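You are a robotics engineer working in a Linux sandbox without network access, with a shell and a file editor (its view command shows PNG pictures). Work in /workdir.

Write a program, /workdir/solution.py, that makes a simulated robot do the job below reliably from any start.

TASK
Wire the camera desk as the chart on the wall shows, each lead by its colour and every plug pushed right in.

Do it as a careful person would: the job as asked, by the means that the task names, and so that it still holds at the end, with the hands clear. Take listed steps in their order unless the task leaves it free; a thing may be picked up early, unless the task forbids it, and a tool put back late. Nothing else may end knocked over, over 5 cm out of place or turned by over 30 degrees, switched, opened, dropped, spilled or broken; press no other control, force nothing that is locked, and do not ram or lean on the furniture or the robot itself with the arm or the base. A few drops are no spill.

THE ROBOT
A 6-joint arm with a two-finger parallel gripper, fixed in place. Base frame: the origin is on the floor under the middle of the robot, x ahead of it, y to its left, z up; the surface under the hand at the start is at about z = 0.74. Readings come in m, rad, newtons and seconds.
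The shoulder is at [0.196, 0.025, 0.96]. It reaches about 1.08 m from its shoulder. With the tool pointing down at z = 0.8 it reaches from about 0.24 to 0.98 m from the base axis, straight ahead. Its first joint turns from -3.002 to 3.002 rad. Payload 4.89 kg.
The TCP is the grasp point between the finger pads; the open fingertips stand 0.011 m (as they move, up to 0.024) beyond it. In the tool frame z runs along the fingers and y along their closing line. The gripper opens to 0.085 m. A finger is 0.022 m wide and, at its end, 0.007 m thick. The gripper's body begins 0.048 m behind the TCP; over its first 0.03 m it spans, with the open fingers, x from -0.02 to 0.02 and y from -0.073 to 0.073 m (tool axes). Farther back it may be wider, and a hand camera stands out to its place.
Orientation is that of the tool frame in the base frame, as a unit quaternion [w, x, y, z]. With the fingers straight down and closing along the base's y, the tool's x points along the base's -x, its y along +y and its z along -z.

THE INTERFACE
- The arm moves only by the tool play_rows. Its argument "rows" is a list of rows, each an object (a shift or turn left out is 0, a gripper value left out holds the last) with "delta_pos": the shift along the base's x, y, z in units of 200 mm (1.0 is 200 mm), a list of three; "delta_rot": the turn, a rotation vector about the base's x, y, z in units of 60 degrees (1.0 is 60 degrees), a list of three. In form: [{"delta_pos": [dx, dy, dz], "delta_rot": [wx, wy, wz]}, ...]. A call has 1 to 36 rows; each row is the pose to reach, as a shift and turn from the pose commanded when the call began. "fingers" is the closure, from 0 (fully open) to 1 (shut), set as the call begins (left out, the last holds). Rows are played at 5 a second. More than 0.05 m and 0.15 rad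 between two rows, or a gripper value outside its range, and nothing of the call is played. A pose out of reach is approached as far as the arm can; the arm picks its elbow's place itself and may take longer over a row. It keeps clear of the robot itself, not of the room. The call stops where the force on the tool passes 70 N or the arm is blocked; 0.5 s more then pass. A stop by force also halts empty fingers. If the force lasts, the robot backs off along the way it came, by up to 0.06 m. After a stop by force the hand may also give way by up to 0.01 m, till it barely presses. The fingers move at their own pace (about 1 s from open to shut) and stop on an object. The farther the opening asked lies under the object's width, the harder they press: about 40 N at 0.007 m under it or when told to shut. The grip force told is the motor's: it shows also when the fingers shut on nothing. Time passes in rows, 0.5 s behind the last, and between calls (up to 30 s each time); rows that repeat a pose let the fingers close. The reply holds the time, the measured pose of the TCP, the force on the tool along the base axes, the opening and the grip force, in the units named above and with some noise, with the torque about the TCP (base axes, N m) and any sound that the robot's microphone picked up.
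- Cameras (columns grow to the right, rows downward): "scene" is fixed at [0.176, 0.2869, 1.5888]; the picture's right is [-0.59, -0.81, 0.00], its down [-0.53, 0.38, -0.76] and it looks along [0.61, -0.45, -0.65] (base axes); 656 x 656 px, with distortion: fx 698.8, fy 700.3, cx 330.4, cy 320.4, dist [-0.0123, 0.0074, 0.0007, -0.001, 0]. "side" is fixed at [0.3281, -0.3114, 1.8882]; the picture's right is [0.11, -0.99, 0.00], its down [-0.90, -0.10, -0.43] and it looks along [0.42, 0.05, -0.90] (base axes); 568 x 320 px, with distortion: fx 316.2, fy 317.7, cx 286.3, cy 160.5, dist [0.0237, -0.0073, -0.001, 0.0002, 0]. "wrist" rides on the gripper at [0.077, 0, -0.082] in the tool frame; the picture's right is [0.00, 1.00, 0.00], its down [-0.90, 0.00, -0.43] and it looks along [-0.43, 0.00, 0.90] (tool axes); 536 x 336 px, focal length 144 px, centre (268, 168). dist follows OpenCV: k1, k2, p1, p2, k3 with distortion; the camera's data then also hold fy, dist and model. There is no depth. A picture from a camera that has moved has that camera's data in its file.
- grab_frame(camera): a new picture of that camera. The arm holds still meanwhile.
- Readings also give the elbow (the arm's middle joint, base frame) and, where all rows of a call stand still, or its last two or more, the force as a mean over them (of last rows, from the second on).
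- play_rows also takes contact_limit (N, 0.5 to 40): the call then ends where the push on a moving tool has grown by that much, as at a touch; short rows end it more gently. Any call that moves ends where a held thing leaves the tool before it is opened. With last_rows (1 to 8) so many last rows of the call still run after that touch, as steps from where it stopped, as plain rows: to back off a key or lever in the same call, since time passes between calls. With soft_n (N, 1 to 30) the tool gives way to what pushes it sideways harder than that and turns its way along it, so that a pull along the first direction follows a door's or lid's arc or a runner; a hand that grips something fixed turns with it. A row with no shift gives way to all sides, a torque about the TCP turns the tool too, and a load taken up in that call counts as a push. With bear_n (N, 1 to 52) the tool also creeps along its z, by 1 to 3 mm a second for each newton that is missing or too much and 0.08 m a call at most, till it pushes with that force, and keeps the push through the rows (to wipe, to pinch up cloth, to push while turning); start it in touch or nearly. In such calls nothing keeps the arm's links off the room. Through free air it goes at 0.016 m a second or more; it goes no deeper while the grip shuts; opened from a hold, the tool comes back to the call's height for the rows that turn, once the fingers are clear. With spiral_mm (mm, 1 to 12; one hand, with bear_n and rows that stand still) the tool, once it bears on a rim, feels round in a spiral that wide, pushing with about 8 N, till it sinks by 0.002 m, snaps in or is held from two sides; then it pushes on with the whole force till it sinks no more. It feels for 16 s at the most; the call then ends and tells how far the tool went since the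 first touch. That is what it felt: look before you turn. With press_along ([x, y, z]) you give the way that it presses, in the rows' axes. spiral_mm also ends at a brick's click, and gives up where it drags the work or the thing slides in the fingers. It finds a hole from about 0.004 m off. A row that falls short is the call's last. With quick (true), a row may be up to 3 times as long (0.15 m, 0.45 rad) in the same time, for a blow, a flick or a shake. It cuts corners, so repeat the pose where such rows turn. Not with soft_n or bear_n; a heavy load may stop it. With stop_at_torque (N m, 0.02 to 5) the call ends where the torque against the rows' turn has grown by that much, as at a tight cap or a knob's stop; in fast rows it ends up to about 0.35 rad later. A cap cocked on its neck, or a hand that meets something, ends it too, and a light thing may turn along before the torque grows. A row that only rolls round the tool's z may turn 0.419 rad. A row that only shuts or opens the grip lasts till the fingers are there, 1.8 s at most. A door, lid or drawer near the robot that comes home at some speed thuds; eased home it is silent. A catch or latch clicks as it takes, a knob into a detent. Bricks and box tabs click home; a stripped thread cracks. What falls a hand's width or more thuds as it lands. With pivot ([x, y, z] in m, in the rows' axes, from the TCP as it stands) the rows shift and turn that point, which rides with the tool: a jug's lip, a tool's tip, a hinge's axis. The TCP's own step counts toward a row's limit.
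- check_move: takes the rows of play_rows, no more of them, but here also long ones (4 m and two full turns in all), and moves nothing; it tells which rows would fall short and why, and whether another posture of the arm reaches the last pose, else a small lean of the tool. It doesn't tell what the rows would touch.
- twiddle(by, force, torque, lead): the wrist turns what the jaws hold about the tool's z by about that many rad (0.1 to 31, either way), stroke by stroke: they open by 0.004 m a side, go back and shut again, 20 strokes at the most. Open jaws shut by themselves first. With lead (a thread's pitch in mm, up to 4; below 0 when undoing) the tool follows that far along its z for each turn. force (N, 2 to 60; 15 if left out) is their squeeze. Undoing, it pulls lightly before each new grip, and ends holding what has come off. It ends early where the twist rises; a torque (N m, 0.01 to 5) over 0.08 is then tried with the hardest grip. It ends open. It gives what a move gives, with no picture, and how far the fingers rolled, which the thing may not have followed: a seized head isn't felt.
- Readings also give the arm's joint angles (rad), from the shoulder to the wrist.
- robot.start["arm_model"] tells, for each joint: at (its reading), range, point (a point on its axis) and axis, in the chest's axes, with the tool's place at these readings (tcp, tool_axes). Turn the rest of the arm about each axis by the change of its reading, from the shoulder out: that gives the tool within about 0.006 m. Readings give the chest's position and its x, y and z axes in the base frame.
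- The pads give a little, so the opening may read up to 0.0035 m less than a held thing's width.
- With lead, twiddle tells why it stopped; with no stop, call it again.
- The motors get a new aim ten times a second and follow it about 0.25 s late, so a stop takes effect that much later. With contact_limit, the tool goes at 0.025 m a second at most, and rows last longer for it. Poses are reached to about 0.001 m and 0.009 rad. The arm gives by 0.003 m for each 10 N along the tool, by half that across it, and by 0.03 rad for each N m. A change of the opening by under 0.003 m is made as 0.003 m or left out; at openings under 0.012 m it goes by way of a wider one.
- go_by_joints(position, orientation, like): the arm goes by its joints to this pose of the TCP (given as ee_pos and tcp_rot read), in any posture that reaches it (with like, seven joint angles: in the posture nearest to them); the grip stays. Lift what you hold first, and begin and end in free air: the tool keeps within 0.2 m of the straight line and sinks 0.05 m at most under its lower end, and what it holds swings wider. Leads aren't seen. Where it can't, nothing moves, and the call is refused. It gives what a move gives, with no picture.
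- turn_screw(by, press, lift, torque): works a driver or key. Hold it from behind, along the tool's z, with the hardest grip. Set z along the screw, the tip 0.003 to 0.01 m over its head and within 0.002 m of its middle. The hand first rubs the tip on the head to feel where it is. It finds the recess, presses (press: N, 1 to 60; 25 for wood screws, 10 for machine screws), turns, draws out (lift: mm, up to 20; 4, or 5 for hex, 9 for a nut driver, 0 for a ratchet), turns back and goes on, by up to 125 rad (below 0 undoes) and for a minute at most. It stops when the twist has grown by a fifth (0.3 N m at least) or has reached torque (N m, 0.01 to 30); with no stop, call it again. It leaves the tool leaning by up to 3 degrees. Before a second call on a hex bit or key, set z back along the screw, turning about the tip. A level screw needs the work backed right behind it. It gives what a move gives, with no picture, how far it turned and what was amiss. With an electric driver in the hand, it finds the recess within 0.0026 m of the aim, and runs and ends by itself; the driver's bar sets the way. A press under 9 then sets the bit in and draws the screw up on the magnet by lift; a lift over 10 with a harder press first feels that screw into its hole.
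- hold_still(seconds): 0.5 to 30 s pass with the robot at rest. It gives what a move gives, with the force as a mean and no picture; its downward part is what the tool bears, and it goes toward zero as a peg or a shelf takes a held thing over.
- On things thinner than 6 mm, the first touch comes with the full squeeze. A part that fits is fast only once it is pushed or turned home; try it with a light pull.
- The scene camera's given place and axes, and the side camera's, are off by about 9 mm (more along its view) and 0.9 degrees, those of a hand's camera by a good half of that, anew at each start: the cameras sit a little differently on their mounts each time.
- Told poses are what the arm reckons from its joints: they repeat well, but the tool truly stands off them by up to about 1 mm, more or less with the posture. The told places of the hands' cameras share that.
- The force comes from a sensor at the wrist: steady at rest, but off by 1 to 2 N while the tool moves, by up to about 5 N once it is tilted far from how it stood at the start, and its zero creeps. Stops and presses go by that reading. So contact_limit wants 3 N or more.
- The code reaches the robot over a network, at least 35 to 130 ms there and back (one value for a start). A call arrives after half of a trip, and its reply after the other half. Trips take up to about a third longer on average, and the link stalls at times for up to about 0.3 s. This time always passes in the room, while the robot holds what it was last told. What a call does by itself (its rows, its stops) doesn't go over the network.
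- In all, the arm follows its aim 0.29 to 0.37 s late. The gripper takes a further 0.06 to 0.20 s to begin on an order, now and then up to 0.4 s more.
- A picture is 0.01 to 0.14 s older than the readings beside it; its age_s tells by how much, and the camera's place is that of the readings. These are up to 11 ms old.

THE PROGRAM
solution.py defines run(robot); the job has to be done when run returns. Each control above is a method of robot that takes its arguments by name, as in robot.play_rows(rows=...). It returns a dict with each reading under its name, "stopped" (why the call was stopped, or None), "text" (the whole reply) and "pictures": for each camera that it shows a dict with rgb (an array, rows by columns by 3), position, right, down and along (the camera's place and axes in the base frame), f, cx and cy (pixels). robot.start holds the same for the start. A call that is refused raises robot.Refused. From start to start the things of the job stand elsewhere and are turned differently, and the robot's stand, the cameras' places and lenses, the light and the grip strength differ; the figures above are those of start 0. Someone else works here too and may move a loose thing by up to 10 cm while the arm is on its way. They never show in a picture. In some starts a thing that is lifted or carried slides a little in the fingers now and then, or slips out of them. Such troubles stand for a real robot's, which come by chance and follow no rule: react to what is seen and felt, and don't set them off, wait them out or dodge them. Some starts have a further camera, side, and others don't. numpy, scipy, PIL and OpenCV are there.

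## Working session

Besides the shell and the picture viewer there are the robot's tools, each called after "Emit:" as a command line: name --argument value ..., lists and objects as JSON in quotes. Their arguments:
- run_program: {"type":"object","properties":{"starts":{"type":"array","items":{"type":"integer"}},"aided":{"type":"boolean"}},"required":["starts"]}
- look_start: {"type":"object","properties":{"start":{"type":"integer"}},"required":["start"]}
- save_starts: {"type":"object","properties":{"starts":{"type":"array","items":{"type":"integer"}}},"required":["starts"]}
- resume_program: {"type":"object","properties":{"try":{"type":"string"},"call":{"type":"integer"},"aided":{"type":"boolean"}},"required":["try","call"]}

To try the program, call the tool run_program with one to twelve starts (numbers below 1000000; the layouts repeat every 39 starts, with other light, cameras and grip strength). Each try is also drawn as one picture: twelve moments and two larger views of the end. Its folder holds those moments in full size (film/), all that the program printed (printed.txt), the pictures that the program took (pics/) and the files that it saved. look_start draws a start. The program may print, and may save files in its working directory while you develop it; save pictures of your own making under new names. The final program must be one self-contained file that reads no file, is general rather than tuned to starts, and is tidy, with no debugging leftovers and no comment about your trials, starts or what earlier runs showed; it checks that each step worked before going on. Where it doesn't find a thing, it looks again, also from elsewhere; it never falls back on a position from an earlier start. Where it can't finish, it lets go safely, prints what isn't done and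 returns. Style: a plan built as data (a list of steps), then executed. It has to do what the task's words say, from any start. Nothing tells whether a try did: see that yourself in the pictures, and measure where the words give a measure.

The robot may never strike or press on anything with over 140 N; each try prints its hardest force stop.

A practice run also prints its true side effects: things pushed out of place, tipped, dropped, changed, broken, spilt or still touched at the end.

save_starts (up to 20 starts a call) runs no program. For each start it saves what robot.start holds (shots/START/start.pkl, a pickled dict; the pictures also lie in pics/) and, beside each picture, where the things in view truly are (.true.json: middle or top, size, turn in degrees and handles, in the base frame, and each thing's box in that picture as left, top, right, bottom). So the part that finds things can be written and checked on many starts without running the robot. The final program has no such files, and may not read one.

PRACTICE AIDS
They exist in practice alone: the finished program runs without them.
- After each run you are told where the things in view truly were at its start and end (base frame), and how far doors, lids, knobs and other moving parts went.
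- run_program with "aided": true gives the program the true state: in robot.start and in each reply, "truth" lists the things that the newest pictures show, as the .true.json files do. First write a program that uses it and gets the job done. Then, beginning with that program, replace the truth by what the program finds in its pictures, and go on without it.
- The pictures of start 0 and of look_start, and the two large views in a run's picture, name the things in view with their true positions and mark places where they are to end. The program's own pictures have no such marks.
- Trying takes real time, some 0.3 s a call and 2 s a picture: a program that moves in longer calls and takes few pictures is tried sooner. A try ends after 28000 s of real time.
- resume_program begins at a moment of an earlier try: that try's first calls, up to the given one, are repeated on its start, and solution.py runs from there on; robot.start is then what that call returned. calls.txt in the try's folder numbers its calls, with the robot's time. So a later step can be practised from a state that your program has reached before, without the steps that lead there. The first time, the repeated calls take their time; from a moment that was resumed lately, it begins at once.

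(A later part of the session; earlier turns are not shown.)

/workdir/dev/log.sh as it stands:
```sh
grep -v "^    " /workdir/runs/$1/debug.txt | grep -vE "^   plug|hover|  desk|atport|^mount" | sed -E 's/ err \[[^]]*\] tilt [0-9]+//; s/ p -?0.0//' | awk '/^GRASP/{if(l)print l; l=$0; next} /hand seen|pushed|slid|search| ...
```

Emit:
run_program --starts '[61,64,72,44,48,49,51,52,54,55]' --aided true

```text
start 61: the program ran to its end; ended at 591 s after 389 calls; force stops 0; side effects: none; picture: runs/012_start61/film.png
truly, at the start (base frame, m): red lead middle [0.054, 0.447, 0.745]; red plug middle [0.005, 0.55, 0.747], turned 7.0 degrees; red plug middle [0.074, 0.563, 0.747], turned 7.0 degrees; blue lead middle [0.088, 0.527, 0.743]; blue plug middle [0.056, 0.638, 0.747], turned -3.0 degrees; blue plug middle [0.131, 0.634, 0.747], turned -3.0 degrees; yellow lead middle [0.302, 0.488, 0.745]; yellow plug middle [0.258, 0.591, 0.747], turned 5.0 degrees; yellow plug middle [0.32, 0.603, 0.747], turned 8.0 degrees; green lead middle [0.358, 0.515, 0.743]; green plug middle [0.405, 0.631, 0.747], turned -40.0 degrees; green plug middle [0.463, 0.584, 0.747], turned -39.0 degrees; purple lead middle [0.674, 0.518, 0.743]; purple plug middle [0.621, 0.621, 0.747], turned 8.0 degrees; purple plug middle [0.696, 0.632, 0.747], turned 8.0 degrees
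truly, at the end (base frame, m): red lead middle [0.075, 0.571, 0.763]; red plug middle [-0.015, 0.675, 0.78], turned 1.0 degrees; red plug middle [0.165, 0.675, 0.78], turned 0.0 degrees; blue lead middle [0.149, 0.569, 0.76]; blue plug middle [0.08, 0.675, 0.78], turned 0.0 degrees; blue plug middle [0.218, 0.675, 0.78], turned -1.0 degrees; yellow lead middle [0.365, 0.573, 0.759]; yellow plug middle [0.27, 0.675, 0.78], turned 0.0 degrees; yellow plug middle [0.46, 0.675, 0.78], turned -1.0 degrees; green lead middle [0.44, 0.58, 0.759]; green plug middle [0.323, 0.686, 0.78], turned 0.0 degrees; green plug middle [0.555, 0.686, 0.78], turned 0.0 degrees; purple lead middle [0.513, 0.587, 0.767]; purple plug middle [0.375, 0.675, 0.78], turned 1.0 degrees; purple plug middle [0.65, 0.676, 0.78], turned 0.0 degrees
END {'tug': 2, 'TROUBLE': 0, 'search': 0, 'slid': 0} clock 590.8 filled 10 bad {}

start 64: the program ran to its end; ended at 583 s after 382 calls; force stops 0; side effects: none; picture: runs/012_start64/film.png
truly, at the start (base frame, m): red lead middle [0.553, 0.08, 0.743]; red plug middle [0.668, 0.094, 0.747], turned -102.0 degrees; red plug middle [0.653, 0.021, 0.747], turned -102.0 degrees; blue lead middle [0.569, -0.098, 0.743]; blue plug middle [0.667, -0.041, 0.747], turned -78.0 degrees; blue plug middle [0.686, -0.114, 0.747], turned -80.0 degrees; yellow lead middle [0.579, -0.234, 0.743]; yellow plug middle [0.697, -0.224, 0.747], turned -102.0 degrees; yellow plug middle [0.674, -0.295, 0.747], turned -105.0 degrees; green lead middle [0.582, -0.381, 0.743]; green plug middle [0.704, -0.352, 0.747], turned -94.0 degrees; green plug middle [0.699, -0.427, 0.747], turned -94.0 degrees; purple lead middle [0.587, -0.605,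 0.743]; purple plug middle [0.658, -0.514, 0.747], turned -56.0 degrees; purple plug middle [0.7, -0.576, 0.747], turned -56.0 degrees
truly, at the end (base frame, m): red lead middle [0.621, 0.024, 0.762]; red plug middle [0.725, 0.115, 0.78], turned -90.0 degrees; red plug middle [0.725, -0.065, 0.78], turned -90.0 degrees; blue lead middle [0.619, -0.048, 0.76]; blue plug middle [0.725, 0.02, 0.78], turned -90.0 degrees; blue plug middle [0.725, -0.118, 0.78], turned -90.0 degrees; yellow lead middle [0.623, -0.265, 0.759]; yellow plug middle [0.725, -0.17, 0.78], turned -90.0 degrees; yellow plug middle [0.725, -0.36, 0.78], turned -91.0 degrees; green lead middle [0.629, -0.338, 0.763]; green plug middle [0.736, -0.223, 0.78], turned -90.0 degrees; green plug middle [0.736, -0.455, 0.78], turned -90.0 degrees; purple lead middle [0.637, -0.413, 0.767]; purple plug middle [0.725, -0.276, 0.78], turned -89.0 degrees; purple plug middle [0.725, -0.55, 0.78], turned -91.0 degrees
END {'tug': 2, 'TROUBLE': 0, 'search': 0, 'slid': 0} clock 582.6 filled 10 bad {}

start 72: the program ran to its end; ended at 642 s after 427 calls; force stops 0; side effects: none; picture: runs/012_start72/film.png
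truly, at the start (base frame, m): red lead middle [0.644, 0.06, 0.743]; red plug middle [0.757, 0.096, 0.747], turned -90.0 degrees; red plug middle [0.75, 0.03, 0.747], turned -85.0 degrees; blue lead middle [0.615, -0.09, 0.743]; blue plug middle [0.712, -0.04, 0.747], turned -83.0 degrees; blue plug middle [0.733, -0.099, 0.747], turned -78.0 degrees; yellow lead middle [0.663, -0.246, 0.743]; yellow plug middle [0.768, -0.201, 0.747], turned -81.0 degrees; yellow plug middle [0.779, -0.275, 0.747], turned -81.0 degrees; green lead middle [0.588, -0.373, 0.743]; green plug middle [0.692, -0.301, 0.747], turned -73.0 degrees; green plug middle [0.714, -0.373, 0.747], turned -73.0 degrees; purple lead middle [0.655, -0.453, 0.743]; purple plug middle [0.776, -0.427, 0.747], turned -113.0 degrees; purple plug middle [0.747, -0.497, 0.747], turned -113.0 degrees
truly, at the end (base frame, m): red lead middle [0.721, 0.025, 0.763]; red plug middle [0.825, 0.115, 0.78], turned -90.0 degrees; red plug middle [0.825, -0.065, 0.78], turned -91.0 degrees; blue lead middle [0.719, -0.049, 0.76]; blue plug middle [0.825, 0.02, 0.781], turned -90.0 degrees; blue plug middle [0.825, -0.118, 0.78], turned -90.0 degrees; yellow lead middle [0.723, -0.259, 0.759]; yellow plug middle [0.825, -0.17, 0.78], turned -90.0 degrees; yellow plug middle [0.825, -0.36, 0.78], turned -91.0 degrees; green lead middle [0.729, -0.339, 0.764]; green plug middle [0.836, -0.223, 0.78], turned -90.0 degrees; green plug middle [0.836, -0.455, 0.78], turned -90.0 degrees; purple lead middle [0.738, -0.418, 0.765]; purple plug middle [0.825, -0.276, 0.78], turned -89.0 degrees; purple plug middle [0.825, -0.55, 0.78], turned -91.0 degrees
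END {'tug': 2, 'TROUBLE': 0, 'search': 0, 'slid': 0} clock 642.2 filled 10 bad {}

start 44: the program ran to its end; ended at 802 s after 549 calls; force stops 0; side effects: none; picture: runs/012_start44/film.png
truly, at the start (base frame, m): red lead middle [0.689, 0.057, 0.743]; red plug middle [0.795, 0.104, 0.747], turned -85.0 degrees; red plug middle [0.801, 0.029, 0.747], turned -85.0 degrees; blue lead middle [0.672, -0.207, 0.745]; blue plug middle [0.741, -0.112, 0.747], turned -54.0 degrees; blue plug middle [0.781, -0.175, 0.747], turned -56.0 degrees; yellow lead middle [0.61, -0.271, 0.743]; yellow plug middle [0.7, -0.197, 0.747], turned -70.0 degrees; yellow plug middle [0.725, -0.27, 0.747], turned -70.0 degrees; green lead middle [0.627, -0.454, 0.743]; green plug middle [0.719, -0.369, 0.747], turned -65.0 degrees; green plug middle [0.751, -0.437, 0.747], turned -65.0 degrees; purple lead middle [0.693, -0.605, 0.743]; purple plug middle [0.801, -0.564, 0.747], turned -88.0 degrees; purple plug middle [0.804, -0.639, 0.747], turned -88.0 degrees
truly, at the end (base frame, m): red lead middle [0.721, -0.025, 0.763]; red plug middle [0.825, 0.065, 0.78], turned -90.0 degrees; red plug middle [0.825, -0.115, 0.78], turned -91.0 degrees; blue lead middle [0.719, -0.099, 0.76]; blue plug middle [0.825, -0.03, 0.78], turned -90.0 degrees; blue plug middle [0.825, -0.167, 0.78], turned -90.0 degrees; yellow lead middle [0.723, -0.316, 0.76]; yellow plug middle [0.825, -0.221, 0.78], turned -89.0 degrees; yellow plug middle [0.825, -0.41, 0.78], turned -91.0 degrees; green lead middle [0.729, -0.39, 0.763]; green plug middle [0.836, -0.273, 0.78], turned -90.0 degrees; green plug middle [0.836, -0.505, 0.78], turned -90.0 degrees; purple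 lead middle [0.736, -0.462, 0.767]; purple plug middle [0.825, -0.326, 0.78], turned -89.0 degrees; purple plug middle [0.825, -0.6, 0.78], turned -91.0 degrees
END {'tug': 6, 'TROUBLE': 0, 'search': 0, 'slid': 0} clock 801.7 filled 10 bad {}

start 48: the program ran to its end; ended at 672 s after 434 calls; force stops 0; side effects: none; picture: runs/012_start48/film.png
truly, at the start (base frame, m): red lead middle [0.535, 0.066, 0.743]; red plug middle [0.642, 0.11, 0.747], turned -86.0 degrees; red plug middle [0.647, 0.035, 0.747], turned -86.0 degrees; blue lead middle [0.475, -0.204, 0.743]; blue plug middle [0.587, -0.175, 0.747], turned -95.0 degrees; blue plug middle [0.581, -0.25, 0.747], turned -95.0 degrees; yellow lead middle [0.569, -0.297, 0.749]; yellow plug middle [0.673, -0.243, 0.747], turned -81.0 degrees; yellow plug middle [0.685, -0.317, 0.747], turned -81.0 degrees; green lead middle [0.545, -0.466, 0.743]; green plug middle [0.631, -0.379, 0.747], turned -57.0 degrees; green plug middle [0.672, -0.441, 0.747], turned -57.0 degrees; purple lead middle [0.505, -0.579, 0.743]; purple plug middle [0.599, -0.512, 0.747], turned -73.0 degrees; purple plug middle [0.621, -0.584, 0.747], turned -73.0 degrees
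truly, at the end (base frame, m): red lead middle [0.622, -0.025, 0.76]; red plug middle [0.725, 0.065, 0.78], turned -89.0 degrees; red plug middle [0.725, -0.115, 0.78], turned -90.0 degrees; blue lead middle [0.619, -0.099, 0.761]; blue plug middle [0.725, -0.03, 0.78], turned -90.0 degrees; blue plug middle [0.726, -0.168, 0.78], turned -90.0 degrees; yellow lead middle [0.621, -0.313, 0.764]; yellow plug middle [0.725, -0.22, 0.78], turned -89.0 degrees; yellow plug middle [0.725, -0.41, 0.78], turned -90.0 degrees; green lead middle [0.628, -0.384, 0.763]; green plug middle [0.736, -0.273, 0.78], turned -90.0 degrees; green plug middle [0.736, -0.505, 0.78], turned -90.0 degrees; purple lead middle [0.637, -0.463, 0.768]; purple plug middle [0.725, -0.326, 0.78], turned -89.0 degrees; purple plug middle [0.725, -0.6, 0.78], turned -91.0 degrees
blue lead, HOB CAM out: the plug slipped out; looking again
yellow lead, switcher MONITOR: the plug slipped out; looking again
yellow lead, switcher MONITOR: the plug slipped out; looking again
END {'tug': 1, 'TROUBLE': 3, 'search': 0, 'slid': 0} clock 671.7 filled 10 bad {}

start 49: the program ran to its end; ended at 961 s after 637 calls; force stops 0; side effects: none; picture: runs/012_start49/film.png
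truly, at the start (base frame, m): red lead middle [0.672, 0.17, 0.743]; red plug middle [0.768, 0.233, 0.747], turned -76.0 degrees; red plug middle [0.787, 0.161, 0.747], turned -76.0 degrees; blue lead middle [0.606, -0.045, 0.744]; blue plug middle [0.698, 0.027, 0.747], turned -71.0 degrees; blue plug middle [0.722, -0.046, 0.748], turned -71.0 degrees; yellow lead middle [0.634, -0.11, 0.745]; yellow plug middle [0.746, -0.126, 0.747], turned -117.0 degrees; yellow plug middle [0.72, -0.186, 0.747], turned -113.0 degrees; green lead middle [0.654, -0.234, 0.744]; green plug middle [0.773, -0.279, 0.747], turned -129.0 degrees; green plug middle [0.725, -0.337, 0.747], turned -129.0 degrees; purple lead middle [0.688, -0.363, 0.743]; purple plug middle [0.804, -0.369, 0.747], turned -111.0 degrees; purple plug middle [0.776, -0.438, 0.747], turned -111.0 degrees
truly, at the end (base frame, m): red lead middle [0.721, 0.076, 0.763]; red plug middle [0.825, 0.165, 0.78], turned -89.0 degrees; red plug middle [0.825, -0.015, 0.78], turned -90.0 degrees; blue lead middle [0.719, 0.001, 0.76]; blue plug middle [0.825, 0.07, 0.78], turned -90.0 degrees; blue plug middle [0.826, -0.068, 0.78], turned -90.0 degrees; yellow lead middle [0.722, -0.217, 0.757]; yellow plug middle [0.825, -0.12, 0.778], turned -90.0 degrees; yellow plug middle [0.825, -0.31, 0.78], turned -91.0 degrees; green lead middle [0.729, -0.29, 0.765]; green plug middle [0.836, -0.173, 0.78], turned -90.0 degrees; green plug middle [0.836, -0.405, 0.78], turned -90.0 degrees; purple lead middle [0.737, -0.362, 0.765]; purple plug middle [0.825, -0.225, 0.78], turned -90.0 degrees; purple plug middle [0.825, -0.5, 0.78], turned -91.0 degrees
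yellow lead, switcher MONITOR: the fingers shut to 0.0245 m; looking again
yellow lead, switcher MONITOR: the fingers shut to 0.0239 m; looking again
yellow lead, switcher MONITOR: the fingers shut to 0.0239 m; looking again
yellow lead, switcher MONITOR: the fingers shut to 0.0245 m; looking again
yellow lead, switcher MONITOR: the fingers shut to 0.0239 m; looking again
yellow lead, switcher MONITOR: the fingers shut to 0.0239 m; looking again
yellow lead, switcher MONITOR: the fingers shut to 0.0239 m; looking again
END {'tug': 4, 'TROUBLE': 7, 'search': 0, 'slid': 0} clock 961.2 filled 10 bad {}

start 51: the program ran to its end; ended at 916 s after 608 calls; force stops 0; side effects: none; picture: runs/012_start51/film.png
truly, at the start (base frame, m): red lead middle [0.666, 0.112, 0.743]; red plug middle [0.764, 0.169, 0.747], turned -79.0 degrees; red plug middle [0.783, 0.096, 0.747], turned -79.0 degrees; blue lead middle [0.618, 0.005, 0.743]; blue plug middle [0.729, 0.04, 0.747], turned -91.0 degrees; blue plug middle [0.728, -0.04, 0.747], turned -96.0 degrees; yellow lead middle [0.66, -0.13, 0.743]; yellow plug middle [0.776, -0.134, 0.747], turned -111.0 degrees; yellow plug middle [0.749, -0.204, 0.747], turned -111.0 degrees; green lead middle [0.672, -0.383, 0.745]; green plug middle [0.762, -0.302, 0.747], turned -65.0 degrees; green plug middle [0.8, -0.362, 0.747], turned -67.0 degrees; purple lead middle [0.673, -0.405, 0.745]; purple plug middle [0.786, -0.43, 0.748], turned -122.0 degrees; purple plug middle [0.746, -0.496, 0.747], turned -122.0 degrees
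truly, at the end (base frame, m): red lead middle [0.721, 0.075, 0.763]; red plug middle [0.826, 0.165, 0.78], turned -90.0 degrees; red plug middle [0.825, -0.015, 0.78], turned -91.0 degrees; blue lead middle [0.719, 0.001, 0.76]; blue plug middle [0.825, 0.07, 0.78], turned -90.0 degrees; blue plug middle [0.825, -0.068, 0.78], turned -91.0 degrees; yellow lead middle [0.723, -0.215, 0.759]; yellow plug middle [0.825, -0.121, 0.78], turned -89.0 degrees; yellow plug middle [0.825, -0.31, 0.78], turned -91.0 degrees; green lead middle [0.728, -0.29, 0.767]; green plug middle [0.836, -0.173, 0.78], turned -90.0 degrees; green plug middle [0.836, -0.405, 0.78], turned -90.0 degrees; purple lead middle [0.737, -0.363, 0.766]; purple plug middle [0.825, -0.226, 0.78], turned -89.0 degrees; purple plug middle [0.825, -0.5, 0.78], turned -91.0 degrees
purple lead, switcher RECORD: something lay under the fingers; looking again
purple lead, switcher RECORD: something lay under the fingers; looking again
purple lead, switcher RECORD: something lay under the fingers; looking again
END {'tug': 7, 'TROUBLE': 3, 'search': 0, 'slid': 0} clock 915.6 filled 10 bad {}

start 52: the program ran to its end; ended at 588 s after 403 calls; force stops 0; side effects: none; picture: runs/012_start52/film.png
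truly, at the start (base frame, m): red lead middle [0.609, -0.013, 0.743]; red plug middle [0.71, 0.044, 0.747], turned -80.0 degrees; red plug middle [0.724, -0.03, 0.747], turned -80.0 degrees; blue lead middle [0.567, -0.184, 0.743]; blue plug middle [0.664, -0.121, 0.747], turned -76.0 degrees; blue plug middle [0.682, -0.194, 0.747], turned -76.0 degrees; yellow lead middle [0.631, -0.343, 0.743]; yellow plug middle [0.74, -0.316, 0.747], turned -90.0 degrees; yellow plug middle [0.74, -0.392, 0.747], turned -90.0 degrees; green lead middle [0.52, -0.446, 0.743]; green plug middle [0.638, -0.405, 0.747], turned -88.0 degrees; green plug middle [0.641, -0.48, 0.747], turned -88.0 degrees; purple lead middle [0.565, -0.586, 0.743]; purple plug middle [0.676, -0.553, 0.747], turned -93.0 degrees; purple plug middle [0.672, -0.628, 0.747], turned -93.0 degrees
truly, at the end (base frame, m): red lead middle [0.671, -0.075, 0.763]; red plug middle [0.775, 0.015, 0.78], turned -90.0 degrees; red plug middle [0.775, -0.165, 0.78], turned -90.0 degrees; blue lead middle [0.669, -0.149, 0.76]; blue plug middle [0.775, -0.081, 0.78], turned -90.0 degrees; blue plug middle [0.775, -0.218, 0.78], turned -90.0 degrees; yellow lead middle [0.673, -0.359, 0.76]; yellow plug middle [0.775, -0.271, 0.78], turned -89.0 degrees; yellow plug middle [0.775, -0.46, 0.78], turned -90.0 degrees; green lead middle [0.679, -0.439, 0.763]; green plug middle [0.786, -0.323, 0.78], turned -90.0 degrees; green plug middle [0.786, -0.555, 0.78], turned -90.0 degrees; purple lead middle [0.687, -0.513, 0.767]; purple plug middle [0.775, -0.376, 0.78], turned -89.0 degrees; purple plug middle [0.775, -0.65, 0.78], turned -91.0 degrees
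END {'tug': 2, 'TROUBLE': 0, 'search': 0, 'slid': 0} clock 588.5 filled 10 bad {}

start 54: the program ran to its end; ended at 564 s after 356 calls; force stops 0; side effects: none; picture: runs/012_start54/film.png
truly, at the start (base frame, m): red lead middle [0.669, 0.093, 0.743]; red plug middle [0.784, 0.111, 0.747], turned -100.0 degrees; red plug middle [0.771, 0.037, 0.747], turned -100.0 degrees; blue lead middle [0.676, -0.045, 0.743]; blue plug middle [0.791, -0.03, 0.747], turned -101.0 degrees; blue plug middle [0.776, -0.104, 0.747], turned -101.0 degrees; yellow lead middle [0.7, -0.28, 0.743]; yellow plug middle [0.769, -0.187, 0.747], turned -56.0 degrees; yellow plug middle [0.812, -0.248, 0.747], turned -56.0 degrees; green lead middle [0.629, -0.399, 0.743]; green plug middle [0.742, -0.363, 0.747], turned -91.0 degrees; green plug middle [0.756, -0.423, 0.747], turned -86.0 degrees; purple lead middle [0.602, -0.574, 0.743]; purple plug middle [0.68, -0.488, 0.747], turned -61.0 degrees; purple plug middle [0.716, -0.554, 0.747], turned -61.0 degrees
truly, at the end (base frame, m): red lead middle [0.721, 0.026, 0.762]; red plug middle [0.825, 0.115, 0.78], turned -90.0 degrees; red plug middle [0.825, -0.065, 0.78], turned -90.0 degrees; blue lead middle [0.719, -0.049, 0.76]; blue plug middle [0.825, 0.02, 0.78], turned -90.0 degrees; blue plug middle [0.825, -0.118, 0.78], turned -90.0 degrees; yellow lead middle [0.723, -0.265, 0.76]; yellow plug middle [0.825, -0.17, 0.78], turned -90.0 degrees; yellow plug middle [0.825, -0.36, 0.78], turned -91.0 degrees; green lead middle [0.729, -0.339, 0.763]; green plug middle [0.836, -0.223, 0.78], turned -90.0 degrees; green plug middle [0.836, -0.455, 0.78], turned -90.0 degrees; purple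 lead middle [0.737, -0.413, 0.767]; purple plug middle [0.825, -0.275, 0.78], turned -89.0 degrees; purple plug middle [0.825, -0.55, 0.78], turned -91.0 degrees
END {'tug': 1, 'TROUBLE': 0, 'search': 0, 'slid': 0} clock 564.4 filled 10 bad {}

start 55: the program ran to its end; ended at 1037 s after 682 calls; force stops 0; side effects: none; picture: runs/012_start55/film.png
truly, at the start (base frame, m): red lead middle [0.656, 0.132, 0.743]; red plug middle [0.77, 0.113, 0.747], turned -118.0 degrees; red plug middle [0.735, 0.047, 0.747], turned -118.0 degrees; blue lead middle [0.634, -0.124, 0.743]; blue plug middle [0.725, -0.053, 0.747], turned -71.0 degrees; blue plug middle [0.75, -0.124, 0.747], turned -71.0 degrees; yellow lead middle [0.656, -0.275, 0.743]; yellow plug middle [0.766, -0.241, 0.747], turned -92.0 degrees; yellow plug middle [0.764, -0.316, 0.747], turned -92.0 degrees; green lead middle [0.543, -0.297, 0.744]; green plug middle [0.668, -0.275, 0.747], turned -97.0 degrees; green plug middle [0.657, -0.35, 0.747], turned -98.0 degrees; purple lead middle [0.657, -0.517, 0.743]; purple plug middle [0.773, -0.519, 0.747], turned -110.0 degrees; purple plug middle [0.748, -0.59, 0.747], turned -110.0 degrees
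truly, at the end (base frame, m): red lead middle [0.721, -0.025, 0.762]; red plug middle [0.825, 0.065, 0.78], turned -90.0 degrees; red plug middle [0.825, -0.115, 0.779], turned -90.0 degrees; blue lead middle [0.719, -0.099, 0.76]; blue plug middle [0.825, -0.03, 0.78], turned -90.0 degrees; blue plug middle [0.825, -0.168, 0.78], turned -90.0 degrees; yellow lead middle [0.723, -0.316, 0.76]; yellow plug middle [0.825, -0.221, 0.78], turned -89.0 degrees; yellow plug middle [0.825, -0.41, 0.78], turned -91.0 degrees; green lead middle [0.728, -0.391, 0.764]; green plug middle [0.836, -0.273, 0.78], turned -90.0 degrees; green plug middle [0.836, -0.505, 0.78], turned -90.0 degrees; purple lead middle [0.738, -0.464, 0.762]; purple plug middle [0.825, -0.326, 0.78], turned -88.0 degrees; purple plug middle [0.825, -0.6, 0.78], turned -91.0 degrees
blue lead, HOB CAM out: the plug slipped out; looking again
green lead, switcher MIC: something lay under the fingers; looking again
green lead, switcher MIC: something lay under the fingers; looking again
END {'tug': 6, 'TROUBLE': 3, 'search': 1, 'slid': 2} clock 1037.2 filled 10 bad {}
```

```bash
cd /workdir/dev; H=1 bash log.sh 012_start49 330 | cut -c1-330; grep atport ../runs/012_start49/debug.txt
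```

```text
 plan cost=1.7126 order=B1 R2 B2 R1 G1 Y2 P1 G2 Y1 P2
blue HOB CAM out [-129.2 152.3 7.] h 19 L15 o34 | [0.6 0. -0.4] -0.9 f0.92 T[-0.7 0.1 -0.7] 0.0 | [0.5 0. 0.1] 0.8 f0.91 T[-0.4 0. -0.1] 1.4 | D0.0001 
red CAM 1 [-39.2 284.9 7.] h 15 L15 o34 | [0.5 0. -0.1] -0.4 f0.88 T[-0.6 -0.4 -0.7] -0.0 | [-0.2 0. 0.2] 0.4 f0.92 T[-0.7 0.5 -0.6] 0.1 | D0.0007 
blue CAM 2 [-69.7 53.2 7.] h -21 L15 o34 | [1.1 0. -0.7] -2.6 f0.79 T[-0.3 -0.2 -0.2] -2.0 | [0.9 0. 0.3] 0.2 f0.92 T[-1.1 0. 0.4] 0.8 | D-0.0002 
red OVERHEAD out [-70.9 320.8 7.] h 49 L15 o34 | [0.9 0. -0.5] -1.2 f0.92 T[-0.8 0.4 -0.7] 0.0 | [0.1 0. 0.2] 1.2 f0.92 T[-1. -0.2 -0.3] 1.1 | D0.0002 
green MIC [-64.4 -162.3 7.] h -39 L15 o27 | tug yellow AHEAD spot=[-121.7 -65.7 7.] width=0.021 shift=[67.5 -32.7 0.]
green MIC [-64.4 -162.4 7.] h -39 L15 o27 | [-0.6 0. 1.1] 1.6 f0.86 T[-0.5 0.1 -0.7] -0.0 | [0.5 -0. 0.2] 1.1 f0.87 T[0.2 0.5 -1.7] -1.7 | D0.0018 
yellow MONITOR in [-53.1 -96.8 7.] h -31 L15 o34 | [0.7 0. -0.4] -1.0 f0.87 T[0.3 -0.1 -0.7] 0.0 | [0.5 0. -0.1] 0.5 f0.91 T[-1. 0.4 0.5] 1.2 | D-0.0001 
purple RECORD [-23.2 -254.3 7.] h -21 L35 o34 | [0.6 0. 0.1] -1.0 f0.88 T[0.6 -0.1 -0.7] -0.0 | [1.1 -0. -0.3] 0.4 f0.92 T[-0.4 0.2 -0.6] 1.1 | D-0.0002 
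 plan cost=0.7814 order=P2 G2 Y1
purple RECORDER in [-51.5 -323.6 7.] h -45 BLOCKED | tug purple spot=[-68.6 -306.7 7.] width=0.021 shift=[6.9 31.2 0.]
purple RECORDER in [-37.6 -285.2 7.] h -29 L30 o34 | tug green AHEAD spot=[-142.7 -210.3 7.] width=0.014 shift=[-61.6 -42.8 0.]
purple RECORDER in [-37.2 -285.3 7.] h -33 L35 o34 | [0.7 -0. 0.2] -1.0 f0.88 T[0.2 -0.8 -0.7] 0.0 | [0.6 0. -0.1] 0.1 f0.82 T[-0.8 0.1 -0.7] 0.9 | D-0.0001 
green COOK MIC out [-179.5 -251. 7.] h -72 L15 o27 | [-0.3 0. 1.] 1.1 f0.86 T[-0.2 0. -0.7] -0.0 | [-0.3 0. 0.7] 0.1 f0.86 T[0.5 0.3 -1.3] -0.8 | D0.0009 
yellow MONITOR [-20.5 78.2 6.6] h 29 p -7.2 BLOCKED | tug yellow spot=[-149.2 5.2 17.2] width=0.005 shift=[27.1 -42. 0.]
yellow MONITOR [-87.3 94.7 9.8] h 67 p -15.0 L25 o34 | TROUBLE the fingers shut to 0.0245 m
yellow MONITOR [-87.7 95. 10.2] h 68 p -12.9 L25 o34 | TROUBLE the fingers shut to 0.0239 m
yellow MONITOR [-87.6 94.9 9.6] h 68 p -11.6 L20 o28 | TROUBLE the fingers shut to 0.0239 m
yellow MONITOR [-87.6 95. 9.4] h 67 p -12.7 L20 o28 | TROUBLE the fingers shut to 0.0245 m
yellow MONITOR [-87.7 95. 9.8] h 67 p -11.9 L20 o28 | TROUBLE the fingers shut to 0.0239 m
yellow MONITOR [-88.2 93.9 9.4] h 68 p -11.8 L15 o34 | TROUBLE the fingers shut to 0.0239 m
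yellow MONITOR [-88.8 94. 9.6] h 67 p -11.9 L30 o28 | TROUBLE the fingers shut to 0.0239 m
yellow MONITOR [-88.5 94.1 9.6] h 67 p -11.3 L20 o34 | [-2.4 -0. -4.] 2.9 f0.81 T[-5.6 -0.9 -4.] 2.3 | [-0.6 -0. -0.1] -0.1 f0.89 T[-3.7 0.1 0.] -0.4 | D0.0073 
blue RESEAT CAM 2 [-1.8 52.9 39.7] h -1 p 5.4 L15 o34 | D0.0004 snapped=False [0.4 -0.1 -0.2]
   atport OVERHEAD out [-0.5  0.2  0.3] 1.0 0.8 0.92 True true [-1.2  0.1 -0.5] 1.0 0.0
   atport switcher CAM 1 [-0.4  0.4  0.2] -0.3 0.4 0.87 True true [-0.9  0.  -0.6] 0.0 0.0
   atport HOB CAM out [-0.5  0.3  0.3] -0.1 0.9 0.94 True true [-1.  -0.  -0.5] 0.0 0.0
   atport switcher CAM 2 [-1.4  0.2 -0.1] -0.4 5.1 0.88 True true [-2.  -0.4 -1.2] 0.0 5.0
   atport switcher MONITOR [-0.8 -0.1 -0.2] 0.4 4.9 0.96 True true [-0.9  0.1 -1.2] 0.0 5.0
   atport MONITOR in [-0.4  0.3 -0. ] -1.1 0.6 0.96 True true [-0.8 -0.1 -0.7] -1.0 0.0
   atport switcher MIC [0.2 0.2 0.5] 0.7 0.7 0.94 True true [-0.3 -0.4 -0.7] 0.0 0.0
   atport COOK MIC out [0.4 0.6 0.3] 0.7 0.6 0.95 True true [-0.1  0.2 -0.9] 0.0 0.0
   atport switcher RECORD [-0.3  0.2  0.3] 0.7 0.2 0.92 True true [-0.8  0.2 -0.6] 0.0 0.0
   atport RECORDER in [-0.3  0.4  0.2] -0.8 0.5 0.92 True true [-0.6 -0.1 -0.8] -1.0 0.0
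   atport switcher CAM 2 [-1.8  0.4  0.3] -0.5 5.4 0.86 True true [-2.  -0.4 -1.2] 0.0 5.0
   atport OVERHEAD out [-0.3  0.1  0.2] 0.8 0.8 0.94 True true [-1.2  0.1 -0.5] 1.0 0.0
   atport switcher CAM 1 [-0.3  0.3  0.2] -0.6 0.5 0.88 True true [-0.9  0.  -0.6] 0.0 0.0
   atport HOB CAM out [-0.3  0.3  0.2] -0.1 0.7 0.94 True true [-1.  -0.  -0.5] 0.0 0.0
   atport switcher CAM 2 [-0.3  0.3  0.3] 0.0 0.6 0.88 True true [ 0.1 -0.4 -0.6] 0.0 0.0
   atport switcher MONITOR [-0.7 -0.1 -0.2] 0.5 5.0 0.97 True true [-0.9  0.1 -1.2] 0.0 5.0
   atport MONITOR in [-0.4  0.1  0. ] -1.1 0.5 0.96 True true [-0.8 -0.1 -0.7] -1.0 0.0
   atport switcher MIC [0.3 0.2 0.3] 0.6 0.6 0.94 True true [-0.3 -0.4 -0.7] 0.0 0.0
   atport COOK MIC out [0.3 0.5 0.3] 0.5 0.6 0.95 True true [-0.1  0.2 -0.9] 0.0 0.0
   atport switcher RECORD [-0.3  0.1  0.2] 0.7 0.3 0.95 True true [-0.8  0.2 -0.6] 0.0 0.0
   atport RECORDER in [-0.5  0.4  0.5] -0.7 1.0 0.93 True true [-0.6 -0.1 -0.8] -1.0 0.0
```

```bash
cd /workdir/dev; bash log.sh 012_start55 260; echo; bash log.sh 012_start51 260
```

```text
 plan cost=3.0391 order=B1 B2 R2 R1 Y1 P1 G2 Y2 G1 P2
blue HOB CAM out [-101.1 172. 7.] h 19 L15 o34 | TROUBLE the plug slipped out
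blue HOB CAM out [-106.4 171.2 7.] h 19 L15 o34 | D0.0 
blue CAM 2 [-61.8 92.9 7.] h -16 L15 o34 | D0.0002 
red CAM 1 [-92.6 259.2 7.] h -28 L15 o34 | slid by=[-1.9 -0. 2.9] pitch=5.1173 | D-0.0016 
red OVERHEAD out [-55.4 318.9 7.] h 46 L15 o34 | D-0.0001 
yellow MONITOR [-58.7 -20.9 7.] h -1 L15 o34 | tug green AHEAD spot=[-175.4 -54.6 7.] width=0.014 shift=[-51.2 119.5 0.]
yellow MONITOR [-58.8 -21. 7.] h -1 L15 o34 | D0.0007 
purple RECORD [-52.9 -303.8 7.] h -19 L15 o34 | tug yellow AHEAD spot=[-66.4 -95.2 7.] width=0.021 shift=[13. 32.5 0.]
purple RECORD [-52.8 -303.8 7.] h -19 L15 o34 | D0.0005 
green COOK MIC out [-186.9 -125.1 7.] h -22 BLOCKED | tug green spot=[-209.2 -116.2 7.] width=0.014 shift=[-23.7 44. 0.]
green COOK MIC out [-209.9 -79. 7.] h -15 L15 o27 | D0.0013 
yellow MONITOR in [-39.1 -67.6 7.] h -7 L15 o34 | D0.0009 
green MIC [-197.7 -84.9 7.] h 82 BLOCKED | tug green spot=[-198.8 -92.8 7.] width=0.014 shift=[-10.6 17. 0.]
green MIC [-185.9 -84.9 7.] h 73 BLOCKED | tug green spot=[-201.2 -138.6 5.1] width=0.005 shift=[-82.3 -100.6 0.]
green MIC [-199.4 -99.1 7.] h 78 p -2.9 L45 o21 | TROUBLE something lay under the fingers
green MIC [-199.5 -99. 7.] h 78 BLOCKED | tug green spot=[-201.2 -106.8 7.] width=0.014 shift=[-9.3 17.7 0.]
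green MIC [-191.3 -88.8 7.] h 73 L15 o21 | TROUBLE something lay under the fingers
green MIC [-191.4 -88.9 7.] h 72 L15 o27 | slid by=[0.5 -0. 1.5] pitch=2.6866 | S-0.0218 | D0.0009 
purple RECORDER in [-84.9 -321.3 7.] h -52 L20 o28 | D0.0006 
purple RESEAT RECORD [-2.6 -105. 41.3] h 10 p 5.1 L15 o34 | D-0.0002 snapped=False [-0.2 0.4 2.]

 plan cost=1.7768 order=B2 R2 B1 R1 Y1 G1 Y2 P1 G2 P2
blue CAM 2 [-98.4 78.2 7.] h -6 L15 o34 | D-0.0004 
red CAM 1 [-43.3 219.8 7.] h 12 L15 o34 | D-0.0001 
blue HOB CAM out [-84. 169.9 7.] h 31 L15 o34 | D-0.0005 
red OVERHEAD out [-64.8 285.6 7.] h 45 L15 o34 | D0.0001 
yellow MONITOR [-50.9 -19.5 7.] h -20 L15 o34 | D0.0002 
green MIC [-75.2 -179.1 7.] h 25 L15 o27 | tug yellow AHEAD spot=[-84.9 -87.2 7.] width=0.021 shift=[17.9 -30.1 0.]
green MIC [-75.1 -179.1 7.] h 25 L15 o27 | D0.0007 
yellow MONITOR in [-58.9 -120.7 7.] h -23 L15 o34 | D-0.0001 
purple RECORD [-45.2 -287.2 6.8] h -38 p -4.3 BLOCKED | tug purple spot=[-204.1 -209.3 3.2] width=0.005 shift=[-16. -73.3 0.]
purple RECORD [-47.2 -285.2 6.9] h -39 p -3.9 BLOCKED | tug purple spot=[-113.6 -227.9 8.3] width=0.005 shift=[-126.6 -29.6 0.] | TROUBLE something lay under the fingers
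purple RECORD [-46.8 -285.2 6.8] h -39 p -3.7 BLOCKED | tug purple spot=[-114.1 -229. 9.] width=0.005 shift=[-125.2 -35. 0.] | TROUBLE something lay under the fingers
purple RECORD [-46.4 -284.9 6.8] h -39 p -3.8 BLOCKED | tug purple spot=[-113.4 -228.3 7.8] width=0.005 shift=[-126.7 -29. 0.]
purple RECORD [-201.1 -319.5 7.3] h -75 p -3.7 BLOCKED | tug purple spot=[-219.9 -250.4 10.9] width=0.005 shift=[-93.1 36.5 0.] | TROUBLE something lay under the fingers
purple RECORD [-200.2 -320.5 7.5] h -74 p -3.8 BLOCKED | tug purple spot=[-216. -267. 11.8] width=0.005 shift=[-72.1 20.6 0.]
purple RECORD [-261.3 -301. 7.1] h -91 p -3.1 L15 o34 | D-0.0006 
green COOK MIC out [-209.1 -241.9 7.] h -88 L15 o27 | D0.0004 
purple RECORDER in [-279.2 -308.3 7.] h -110 L15 o34 | D-0.0003 
```

```bash
cd /workdir/dev; grep -n "GRASP yellow switcher MONITOR" ../runs/012_start49/debug.txt | tail -1; n=$(grep -n "GRASP yellow switcher MONITOR" ../runs/012_start49/debug.txt | tail -1 | cut -d: -f1); sed -n "$n,$((n+28))p" ../runs/012_start49/debug.txt | cut -c1-260; echo; for r in ../runs/011* ../runs/012*; do grep atport $r/debug.txt | sed -E 's/.*atport //; s/[][]/ /g' | awk -v r=$r '{n=NF; if ($(n)>1.5||$(n)<-1.5||$(n-1)>1.5||$(n-1)<-1.5) print r, $0}'; done | sed -E 's/ +/ /g' | cut -c9-
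```

```text
804:GRASP yellow switcher MONITOR [-88.5  94.1   9.6] h 67 p -11.3 err [ 0.3 -1.4  0.5] tilt 79 lean 20 open 0.034
GRASP yellow switcher MONITOR [-88.5  94.1   9.6] h 67 p -11.3 err [ 0.3 -1.4  0.5] tilt 79 lean 20 open 0.034
    t853.5 at [-109.4   45.9   95.6] err [-0.3 -0.2  0.6] [-2.  2. -3.] F [1.1, 0.5, 1.2] gap 0.034 fin=0.60 
    look 221
  hover shift=[ 1.1  0.8 -0.5] fit=0.9524
    t858.0 at [-99.5  67.3  33.4] err [0.7 0.4 0.5] [-5. -1. -1.] F [1.1, -0.5, 3.1] gap 0.034 con=6.00 
    t859.3 at [-99.6  67.1  32.5] err [ 0.6  0.2 -0.4] [-4. -1.  7.] F [1.0, -0.1, 1.1] gap 0.0216 fin=0.89 ['mean force: [1.03, -0.24, 1.77]']
    look 222
  hand seen [-2.4 -0.  -4. ] 2.9 fit 0.81 true [-5.6 -0.9 -4. ] 2.3
    t867.3 at [-51.1  -0.4  57.9] err [ 0.1 -0.1  0.4] [ 5. -8. -2.] F [0.8, 0.6, 0.4] gap 0.0216 con=8.00 
    look 223
  hand seen [-0.6 -0.  -0.1] -0.1 fit 0.89 true [-3.7  0.1  0. ] -0.4
    t868.6 at [-51.1  -0.5  57.6] err [ 0.1 -0.2  0.1] [ 2.  3. -1.] F [0.9, 0.5, 0.4] gap 0.0216  
    t871.4 at [-35.4  -0.7  57.5] err [-11.2  -0.4   0. ] [-2. 15.  0.] F [0.9, 0.3, 0.1] gap 0.0212 con=22.00 ['stopped in row 11: TOUCH']
    t872.5 at [-35.4  -0.2  57.1] err [-0.5  0.5 -0.4] [ 2. -8.  1.] F [-1.1, 0.0, 0.2] gap 0.0212  
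    t874.1 at [-34.9   0.2  58.7] err [-14.7   0.6   1.2] [ 1.  3. -1.] F [-1.3, 0.4, 3.4] gap 0.0212 con=24.00 ['stopped in row 5: TOUCH']
    t875.2 at [-34.6  -0.2  58.5] err [-0.2 -0.4 -0.2] [-4. -9.  1.] F [-0.2, 1.2, 2.3] gap 0.0212  
    t877.3 at [-25.9  -0.7  58.1] err [-5.7 -0.4  0.6] [ 1.  5. -1.] F [-19.4, 1.9, 6.8] gap 0.0212 con=32.00 ['heard: snap']
  pushed depth=0.0073 snapped=True offset=[ 7.3 -0.5  0.6]
    t878.4 at [-26.2  -0.7  57.8] err [-0.8 -0.5  0.3] [ 2. -8.  1.] F [-2.6, 2.8, 4.8] gap 0.0212  
    t880.6 at [-26.3  -0.6  57.8] err [-0.9 -0.4  0.3] [ 1. -8. -1.] F [0.6, 0.5, 0.5] gap 0.0288 fin=0.66 ['mean force: [0.68, 0.61, 0.76]']
    t883.4 at [-49.2  -1.3  93.6] err [-0.1 -0.6 -1.4] [-6. -8.  0.] F [1.1, 0.4, 0.3] gap 0.0292 con=8.00 
    t886.7 at [-79.6 440.3 149.6] err [ 0.4  0.3 -0.4] [ 2.  3. -3.] F [0.8, 0.0, 0.4] gap 0.0844 fin=0.01 
    look 224
    t888.3 at [-140.4  359.1  140.4] err [-0.4 -0.9  0.4] [ 4. -3. -1.] F [0.7, 0.9, 0.6] gap 0.0844 fin=0.01 
    look 225
    t890.1 at [-49.6 280.5 160.3] err [0.4 0.5 0.3] [-6. -2. -1.] F [0.7, 0.0, 0.2] gap 0.0844 fin=0.01 
    look 226
    t892.2 at [-190.1  200.   169.7] err [-0.1  0.  -0.3] [6. 0. 2.] F [0.6, 0.1, 0.2] gap 0.0844 fin=0.01 
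    look 227

011_start1 switcher RECORD 0.4 0.6 0.9 2.7 1.0 0.85 True true -0.3 -0.1 -1.5 2.0 0.0
011_start14 switcher CAM 2 0.5 0.4 1. -1.4 -2.5 0.59 True true -0. 0.2 -1.3 -1.0 -2.0
011_start14 switcher MONITOR 0.2 -0. 1. 2.8 1.4 0.81 True true 0. -0.5 -1.6 2.0 0.0
011_start26 switcher CAM 2 -1.9 0.5 1.1 2.7 5.1 0.73 True true -2.2 -1.4 -1.1 2.9 4.0
011_start26 switcher RECORD 0.4 0.2 1.1 3.1 -0.2 0.67 True true -0.2 -0.9 -0.3 2.9 0.0
011_start26 RECORDER in 0.7 0.3 0.6 -4.2 1.0 0.72 True true -0.5 -1.2 -0.6 -2.1 0.0
011_start26 switcher CAM 2 -2.1 0.5 2.1 5.5 5.5 0.82 True true -2.2 -1.4 -1.1 2.9 4.0
011_start26 switcher RECORD 0.2 0.4 1.6 3.3 0.5 0.64 True true -0.2 -0.9 -0.3 2.9 0.0
011_start26 RECORDER in 0.8 0.4 0.8 -3.4 1.3 0.72 True true -0.5 -1.2 -0.6 -2.1 0.0
011_start4 switcher RECORD 0.3 0.4 0.7 1.1 1.1 0.79 True true 0.5 -0.5 -0.5 2.0 0.0
011_start4 RECORDER in 0.3 0.5 0.5 -3.4 0.3 0.83 True true 0.2 -0.5 -0.4 -2.0 0.0
011_start6 switcher CAM 2 -0.7 0.8 2.2 -3.9 -2.6 0.52 True true 0.1 -1.1 2.1 -2.1 -2.0
011_start6 RECORDER in -0.7 0.9 1.4 -4.4 -0.7 0.81 True true -0.4 -1. 1.5 -3.1 -1.0
011_start6 switcher CAM 2 -0.6 0.8 2.3 -3.9 -3.1 0.54 True true 0.1 -1.1 2.1 -2.1 -2.0
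011_start6 RECORDER in -0.7 0.8 1.3 -5.3 0.2 0.78 True true -0.4 -1. 1.8 -3.1 0.0
011_start6 switcher CAM 2 -0.1 0.5 2.2 -4.2 -3.1 0.53 True true 0.1 -1.1 2.1 -2.1 -2.0
011_start6 RECORDER in -0.7 1. 1.7 -5.4 -0.2 0.76 True true -0.4 -1. 1.8 -3.1 0.0
011_start6 switcher CAM 2 -0.5 0.9 2.2 -3.5 -2.9 0.53 True true 0.1 -1.1 2.1 -2.1 -2.0
011_start6 RECORDER in -0.6 0.8 1.2 -5.9 -0.4 0.77 True true -0.4 -1. 1.8 -3.1 0.0
011_start6 switcher CAM 2 -0.4 0.6 2. -3.9 -3.7 0.55 True true 0.1 -1.1 2.1 -2.1 -2.0
011_start6 RECORDER in -0.7 0.7 1.6 -5.9 -0.5 0.76 True true -0.4 -1. 1.8 -3.1 0.0
012_start49 switcher CAM 2 -1.4 0.2 -0.1 -0.4 5.1 0.88 True true -2. -0.4 -1.2 0.0 5.0
012_start49 switcher MONITOR -0.8 -0.1 -0.2 0.4 4.9 0.96 True true -0.9 0.1 -1.2 0.0 5.0
012_start49 switcher CAM 2 -1.8 0.4 0.3 -0.5 5.4 0.86 True true -2. -0.4 -1.2 0.0 5.0
012_start49 switcher MONITOR -0.7 -0.1 -0.2 0.5 5.0 0.97 True true -0.9 0.1 -1.2 0.0 5.0
012_start55 switcher CAM 1 -0.5 0.4 1.5 1.0 3.2 0.87 True true -0.4 0.3 -1.1 0.0 2.0
012_start55 switcher RECORD -2. 0.2 1.4 9.9 4.7 0.87 True true -1.6 -0.5 -1. 8.0 3.0
012_start55 switcher RECORD -2.6 0.1 1.8 9.9 5.1 0.82 True true -1.6 -0.5 -1. 8.0 3.0
012_start55 switcher CAM 1 -0.4 0.1 1.4 0.1 2.6 0.86 True true -0.4 0.3 -1.1 0.0 2.0
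012_start55 switcher RECORD -0.3 0.6 1.6 3.4 1.1 0.83 True true -0.4 -0.2 -0.8 2.0 0.0
012_start72 HOB CAM out -0.5 0.4 1.1 -0.2 -0.6 0.78 True true -0.4 0.2 -0. -0.0 -2.0
```

```bash
cd /workdir/dev; cat > t25.py <<'EOF'
import re,glob,sys,numpy as np
np.set_printoptions(suppress=True,linewidth=200,precision=1)
A=[]
for run in sorted(glob.glob('../runs/'+sys.argv[1]+'*')):
    cur=[];E=[]
    for l in open(run+'/debug.txt'):
        if l.startswith('GRASP'): cur=[]; c=l.split()[1]
        if 'hand seen' in l and 'true' in l:
            v=[float(x) for x in re.findall(r'-?\d+\.?\d*',l)]
            cur.append(np.array(v))
            if len(cur)==2:
                n=30 if c=='green' else 9
                f,g=cur
                tip=lambda v:np.array([v[0],v[2]+n*np.radians(v[3]),v[3]])
                s1,t1,s2,t2=tip(f[:4]),tip(f[5:]),tip(g[:4]),tip(g[5:])
                # relative to held
                E.append(np.r_[c=='green',s1-t1,s2-t2,s1+t2,s1+s2,f[4],g[4]])
    E=np.array(E); A.append(E)
    e=E[E[:,0]==0]
    print(run[8:],'first',e[:,1:4].mean(0),e[:,1:4].std(0),'later',e[:,4:7].mean(0),e[:,4:7].std(0),'true total',e[:,7:10].mean(0),e[:,7:10].std(0))
A=np.concatenate(A)
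for g in (0,1):
    e=A[A[:,0]==g]
    print(g,len(e))
    for n,v in (('first err',e[:,1:4]),('later err',e[:,4:7]),('diff err',e[:,4:7]-e[:,1:4]),('true total',e[:,7:10]),('seen total',e[:,10:13])):
        print('  ',n,v.mean(0),v.std(0),'min',v.min(0),'max',v.max(0))
EOF
python3 t25.py 012
```

```text
012_start44 first [ 0.7  0.  -0.5] [0.6 0.4 0.8] later [ 2.2 -0.2  1.9] [0.6 0.4 0.3] true total [-0.1  0.   0. ] [0.2 0.4 0.2]
012_start48 first [ 0.2 -0.  -0.7] [0.4 0.7 1.1] later [0.2 0.8 1.3] [0.5 0.5 0.5] true total [ 0.5 -0.3  0.2] [0.4 0.5 0.7]
012_start49 first [ 1.2  0.2 -0.7] [0.9 0.4 0.5] later [ 1.5  0.1 -0.3] [0.7 0.5 0.4] true total [-0.8 -0.9  0.1] [2.  1.1 1.1]
012_start51 first [ 0.7  0.1 -0.9] [0.2 0.4 0.6] later [1.6 0.3 0.7] [0.4 0.3 0.6] true total [ 0.3 -0.6 -0.1] [0.3 0.3 0.3]
012_start52 first [ 0.3  0.8 -0.4] [0.5 0.6 0.6] later [1.3 0.8 1.4] [0.4 0.6 0.5] true total [ 0.5 -0.9  0.1] [0.4 0.4 0.1]
012_start54 first [ 1.2  1.4 -0.4] [0.2 0.7 1. ] later [1.9 1.6 0.9] [0.6 0.5 0.6] true total [-0.8 -1.6  0.4] [0.5 0.4 0.9]
012_start55 first [0.6 0.3 0.1] [0.4 0.5 0.8] later [1.  1.  1.9] [1.3 0.5 1.6] true total [-0.1 -0.2  1.4] [0.4 0.9 2.7]
012_start61 first [0.3 1.  0.3] [0.4 0.7 1. ] later [1.  1.5 2.8] [0.5 0.4 0.7] true total [ 0.1 -0.7  0.3] [0.4 0.6 1. ]
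012_start64 first [0.4 1.2 0.4] [0.4 0.5 0.6] later [1.  1.6 1.8] [0.8 0.6 0.7] true total [-0.  -1.1  0.4] [0.4 0.4 1. ]
012_start72 first [ 0.5  0.1 -0.4] [0.3 0.3 0.4] later [ 1.6 -0.   1.2] [0.4 0.4 0.3] true total [ 0.1 -0.3  0.1] [0.4 0.3 0.2]
0 80
   first err [ 0.6  0.5 -0.3] [0.6 0.7 0.9] min [-0.7 -1.1 -2.3] max [3.2 2.6 1.3]
   later err [1.3 0.8 1.4] [0.9 0.8 1.1] min [-2.1 -0.7 -1.7] max [3.5 2.3 3.9]
   diff err [0.7 0.2 1.7] [0.8 0.8 1.1] min [-2.2 -1.  -2. ] max [3.7 2.4 5.5]
   true total [-0.  -0.7  0.3] [0.8 0.7 1.2] min [-6.1 -3.6 -1.8] max [0.9 2.  8.3]
   seen total [1.3 0.1 1.7] [0.9 0.8 1.3] min [-3.  -3.7 -2.4] max [3.3 3.4 6.6]
1 20
   first err [0.  2.5 1.5] [0.8 0.8 0.8] min [-1.   1.3  0.2] max [1.8 4.4 2.9]
   later err [-0.3  4.1  3.3] [1.2 0.9 1.4] min [-2.7  2.5  0.9] max [3.4 6.2 6.7]
   diff err [-0.3  1.6  1.7] [0.9 1.  1.2] min [-1.8  0.2 -0.2] max [2.2 3.8 4. ]
   true total [-0.2 -0.7 -0. ] [0.6 0.6 0.3] min [-1.6 -2.  -1.2] max [0.8 0.4 0.3]
   seen total [-0.5  3.5  3.2] [0.9 0.8 1.3] min [-2.1  2.3  1.2] max [1.8 5.3 6.3]
```

```bash
cd /workdir/dev; cat desks.py; cat looks.py; grep -n -B3 -A8 "GRASP yellow switcher MONITOR \[-87.3" ../runs/012_start49/debug.txt | cut -c1-200; grep -E "look|desk" ../runs/012_start49/debug.txt | awk '/desk/{print}' | tail -14
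```

```text
exec(open('lib.py').read())
run=sys.argv[1]; U,ports,mount=rack(run); ims=[]; L=None
for a in sys.argv[2:]:
    if a[0]=='L':
        L=L or loadlooks(run); ims.append(crop(L[int(a[1:])]['picture']['rgb'],(68,6,468,336),1,a)); continue
    if a[0]=='M':
        L=L or loadlooks(run); ims.append(crop(labelim(hv(L[int(a[1:])])),(68,6,468,336),1,a)); continue
    P,l=pickle.load(open(f'/workdir/runs/{run}/desk{a}.pkl','rb')); y=U.into(P)[:,1]
    ims.append(top(U,P,l,(y.min()+y.max())/2,a))
sheet(ims,4)
import pickle,cv2,numpy as np,sys,glob
def loadlooks(run):
    L=[]
    with open(f'/workdir/runs/{run}/looks.pkl','rb') as f:
        while True:
            try: L.append(pickle.load(f))
            except EOFError: return L
def sheet(ims,cols,name='/workdir/dev/a.png'):
    while len(ims)%cols: ims.append(ims[0]*0)
    cv2.imwrite(name,np.vstack([np.hstack(ims[i:i+cols]) for i in range(0,len(ims),cols)]))
def crop(rgb,box,z,label):
    x0,y0,x1,y1=box
    im=cv2.resize(np.ascontiguousarray(rgb[::-1,::-1,::-1][y0:y1,x0:x1]),None,fx=z,fy=z,interpolation=cv2.INTER_CUBIC)
    cv2.putText(im,str(label),(5,20),0,0.7,(255,255,0),2); return im
if __name__=='__main__':
    L=loadlooks(sys.argv[1]); mode=sys.argv[2]; idx=[int(a) for a in sys.argv[3:]]
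    box,z,cols={'c':((208,70,328,190),3,5),'m':((148,50,388,230),2,3),'f':((0,0,536,336),1,3)}[mode]
    sheet([crop(L[i]['picture']['rgb'],box,z,i) for i in idx],cols)
598-  desk 35 7 views, look 164
599-   plug yellow [  -0.5 -189.4   40.4] 0.97 (array([-0.17,  0.17]), [0.88, 0.97])
600-   plug yellow [-87.3  94.7  10.4] 0.96 (array([ 0.67, -0.67]), [0.96, 0.86])
601:GRASP yellow switcher MONITOR [-87.3  94.7   9.8] h 67 p -15.0 err [-0.3 -1.3  0.7] tilt 75 lean 25 open 0.034
602-    t642.3 at [-108.1   45.    95.3] err [ 0.1 -0.4  0.3] [-2. -3.  2.] F [1.0, 0.1, 1.1] gap 0.034 fin=0.60 
603-    look 165
604-  hover shift=[ 1.5  1.  -0.6] fit=0.95
605-    t647.0 at [-96.5  72.   32.6] err [ 0.3 -0.1 -0.2] [-2. -3.  2.] F [0.6, 0.0, 1.4] gap 0.034 con=6.00 
606-    t648.3 at [-96.4  71.9  32.7] err [ 0.4 -0.2 -0.1] [4. 3. 2.] F [0.8, 0.2, 1.5] gap 0.0245 fin=0.89 ['mean force: [0.76, 0.12, 1.45]']
607-    t649.6 at [-96.4  71.9  32.7] err [ 0.4 -0.2 -0.1] [4. 3. 2.] F [0.7, 0.0, 1.3] gap 0.034 fin=0.60 ['mean force: [0.76, 0.14, 1.44]']
608-    t653.3 at [-107.1   44.9   94.9] err [ 0.4 -0.  -0.1] [0. 0. 0.] F [1.0, 0.5, 1.2] gap 0.034 con=8.00 
609-  TROUBLE what=the fingers shut to 0.0245 m
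  desk 39 7 views, look 180
  desk 40 7 views, look 188
  desk 41 7 views, look 188
  desk 42 7 views, look 196
  desk 43 7 views, look 196
  desk 44 7 views, look 204
  desk 45 7 views, look 204
  desk 46 7 views, look 212
  desk 47 7 views, look 212
  desk 48 7 views, look 220
  desk 49 7 views, look 220
  desk 50 13 views, look 236
  desk 51 5 views, look 236
  desk 52 13 views, look 250
```

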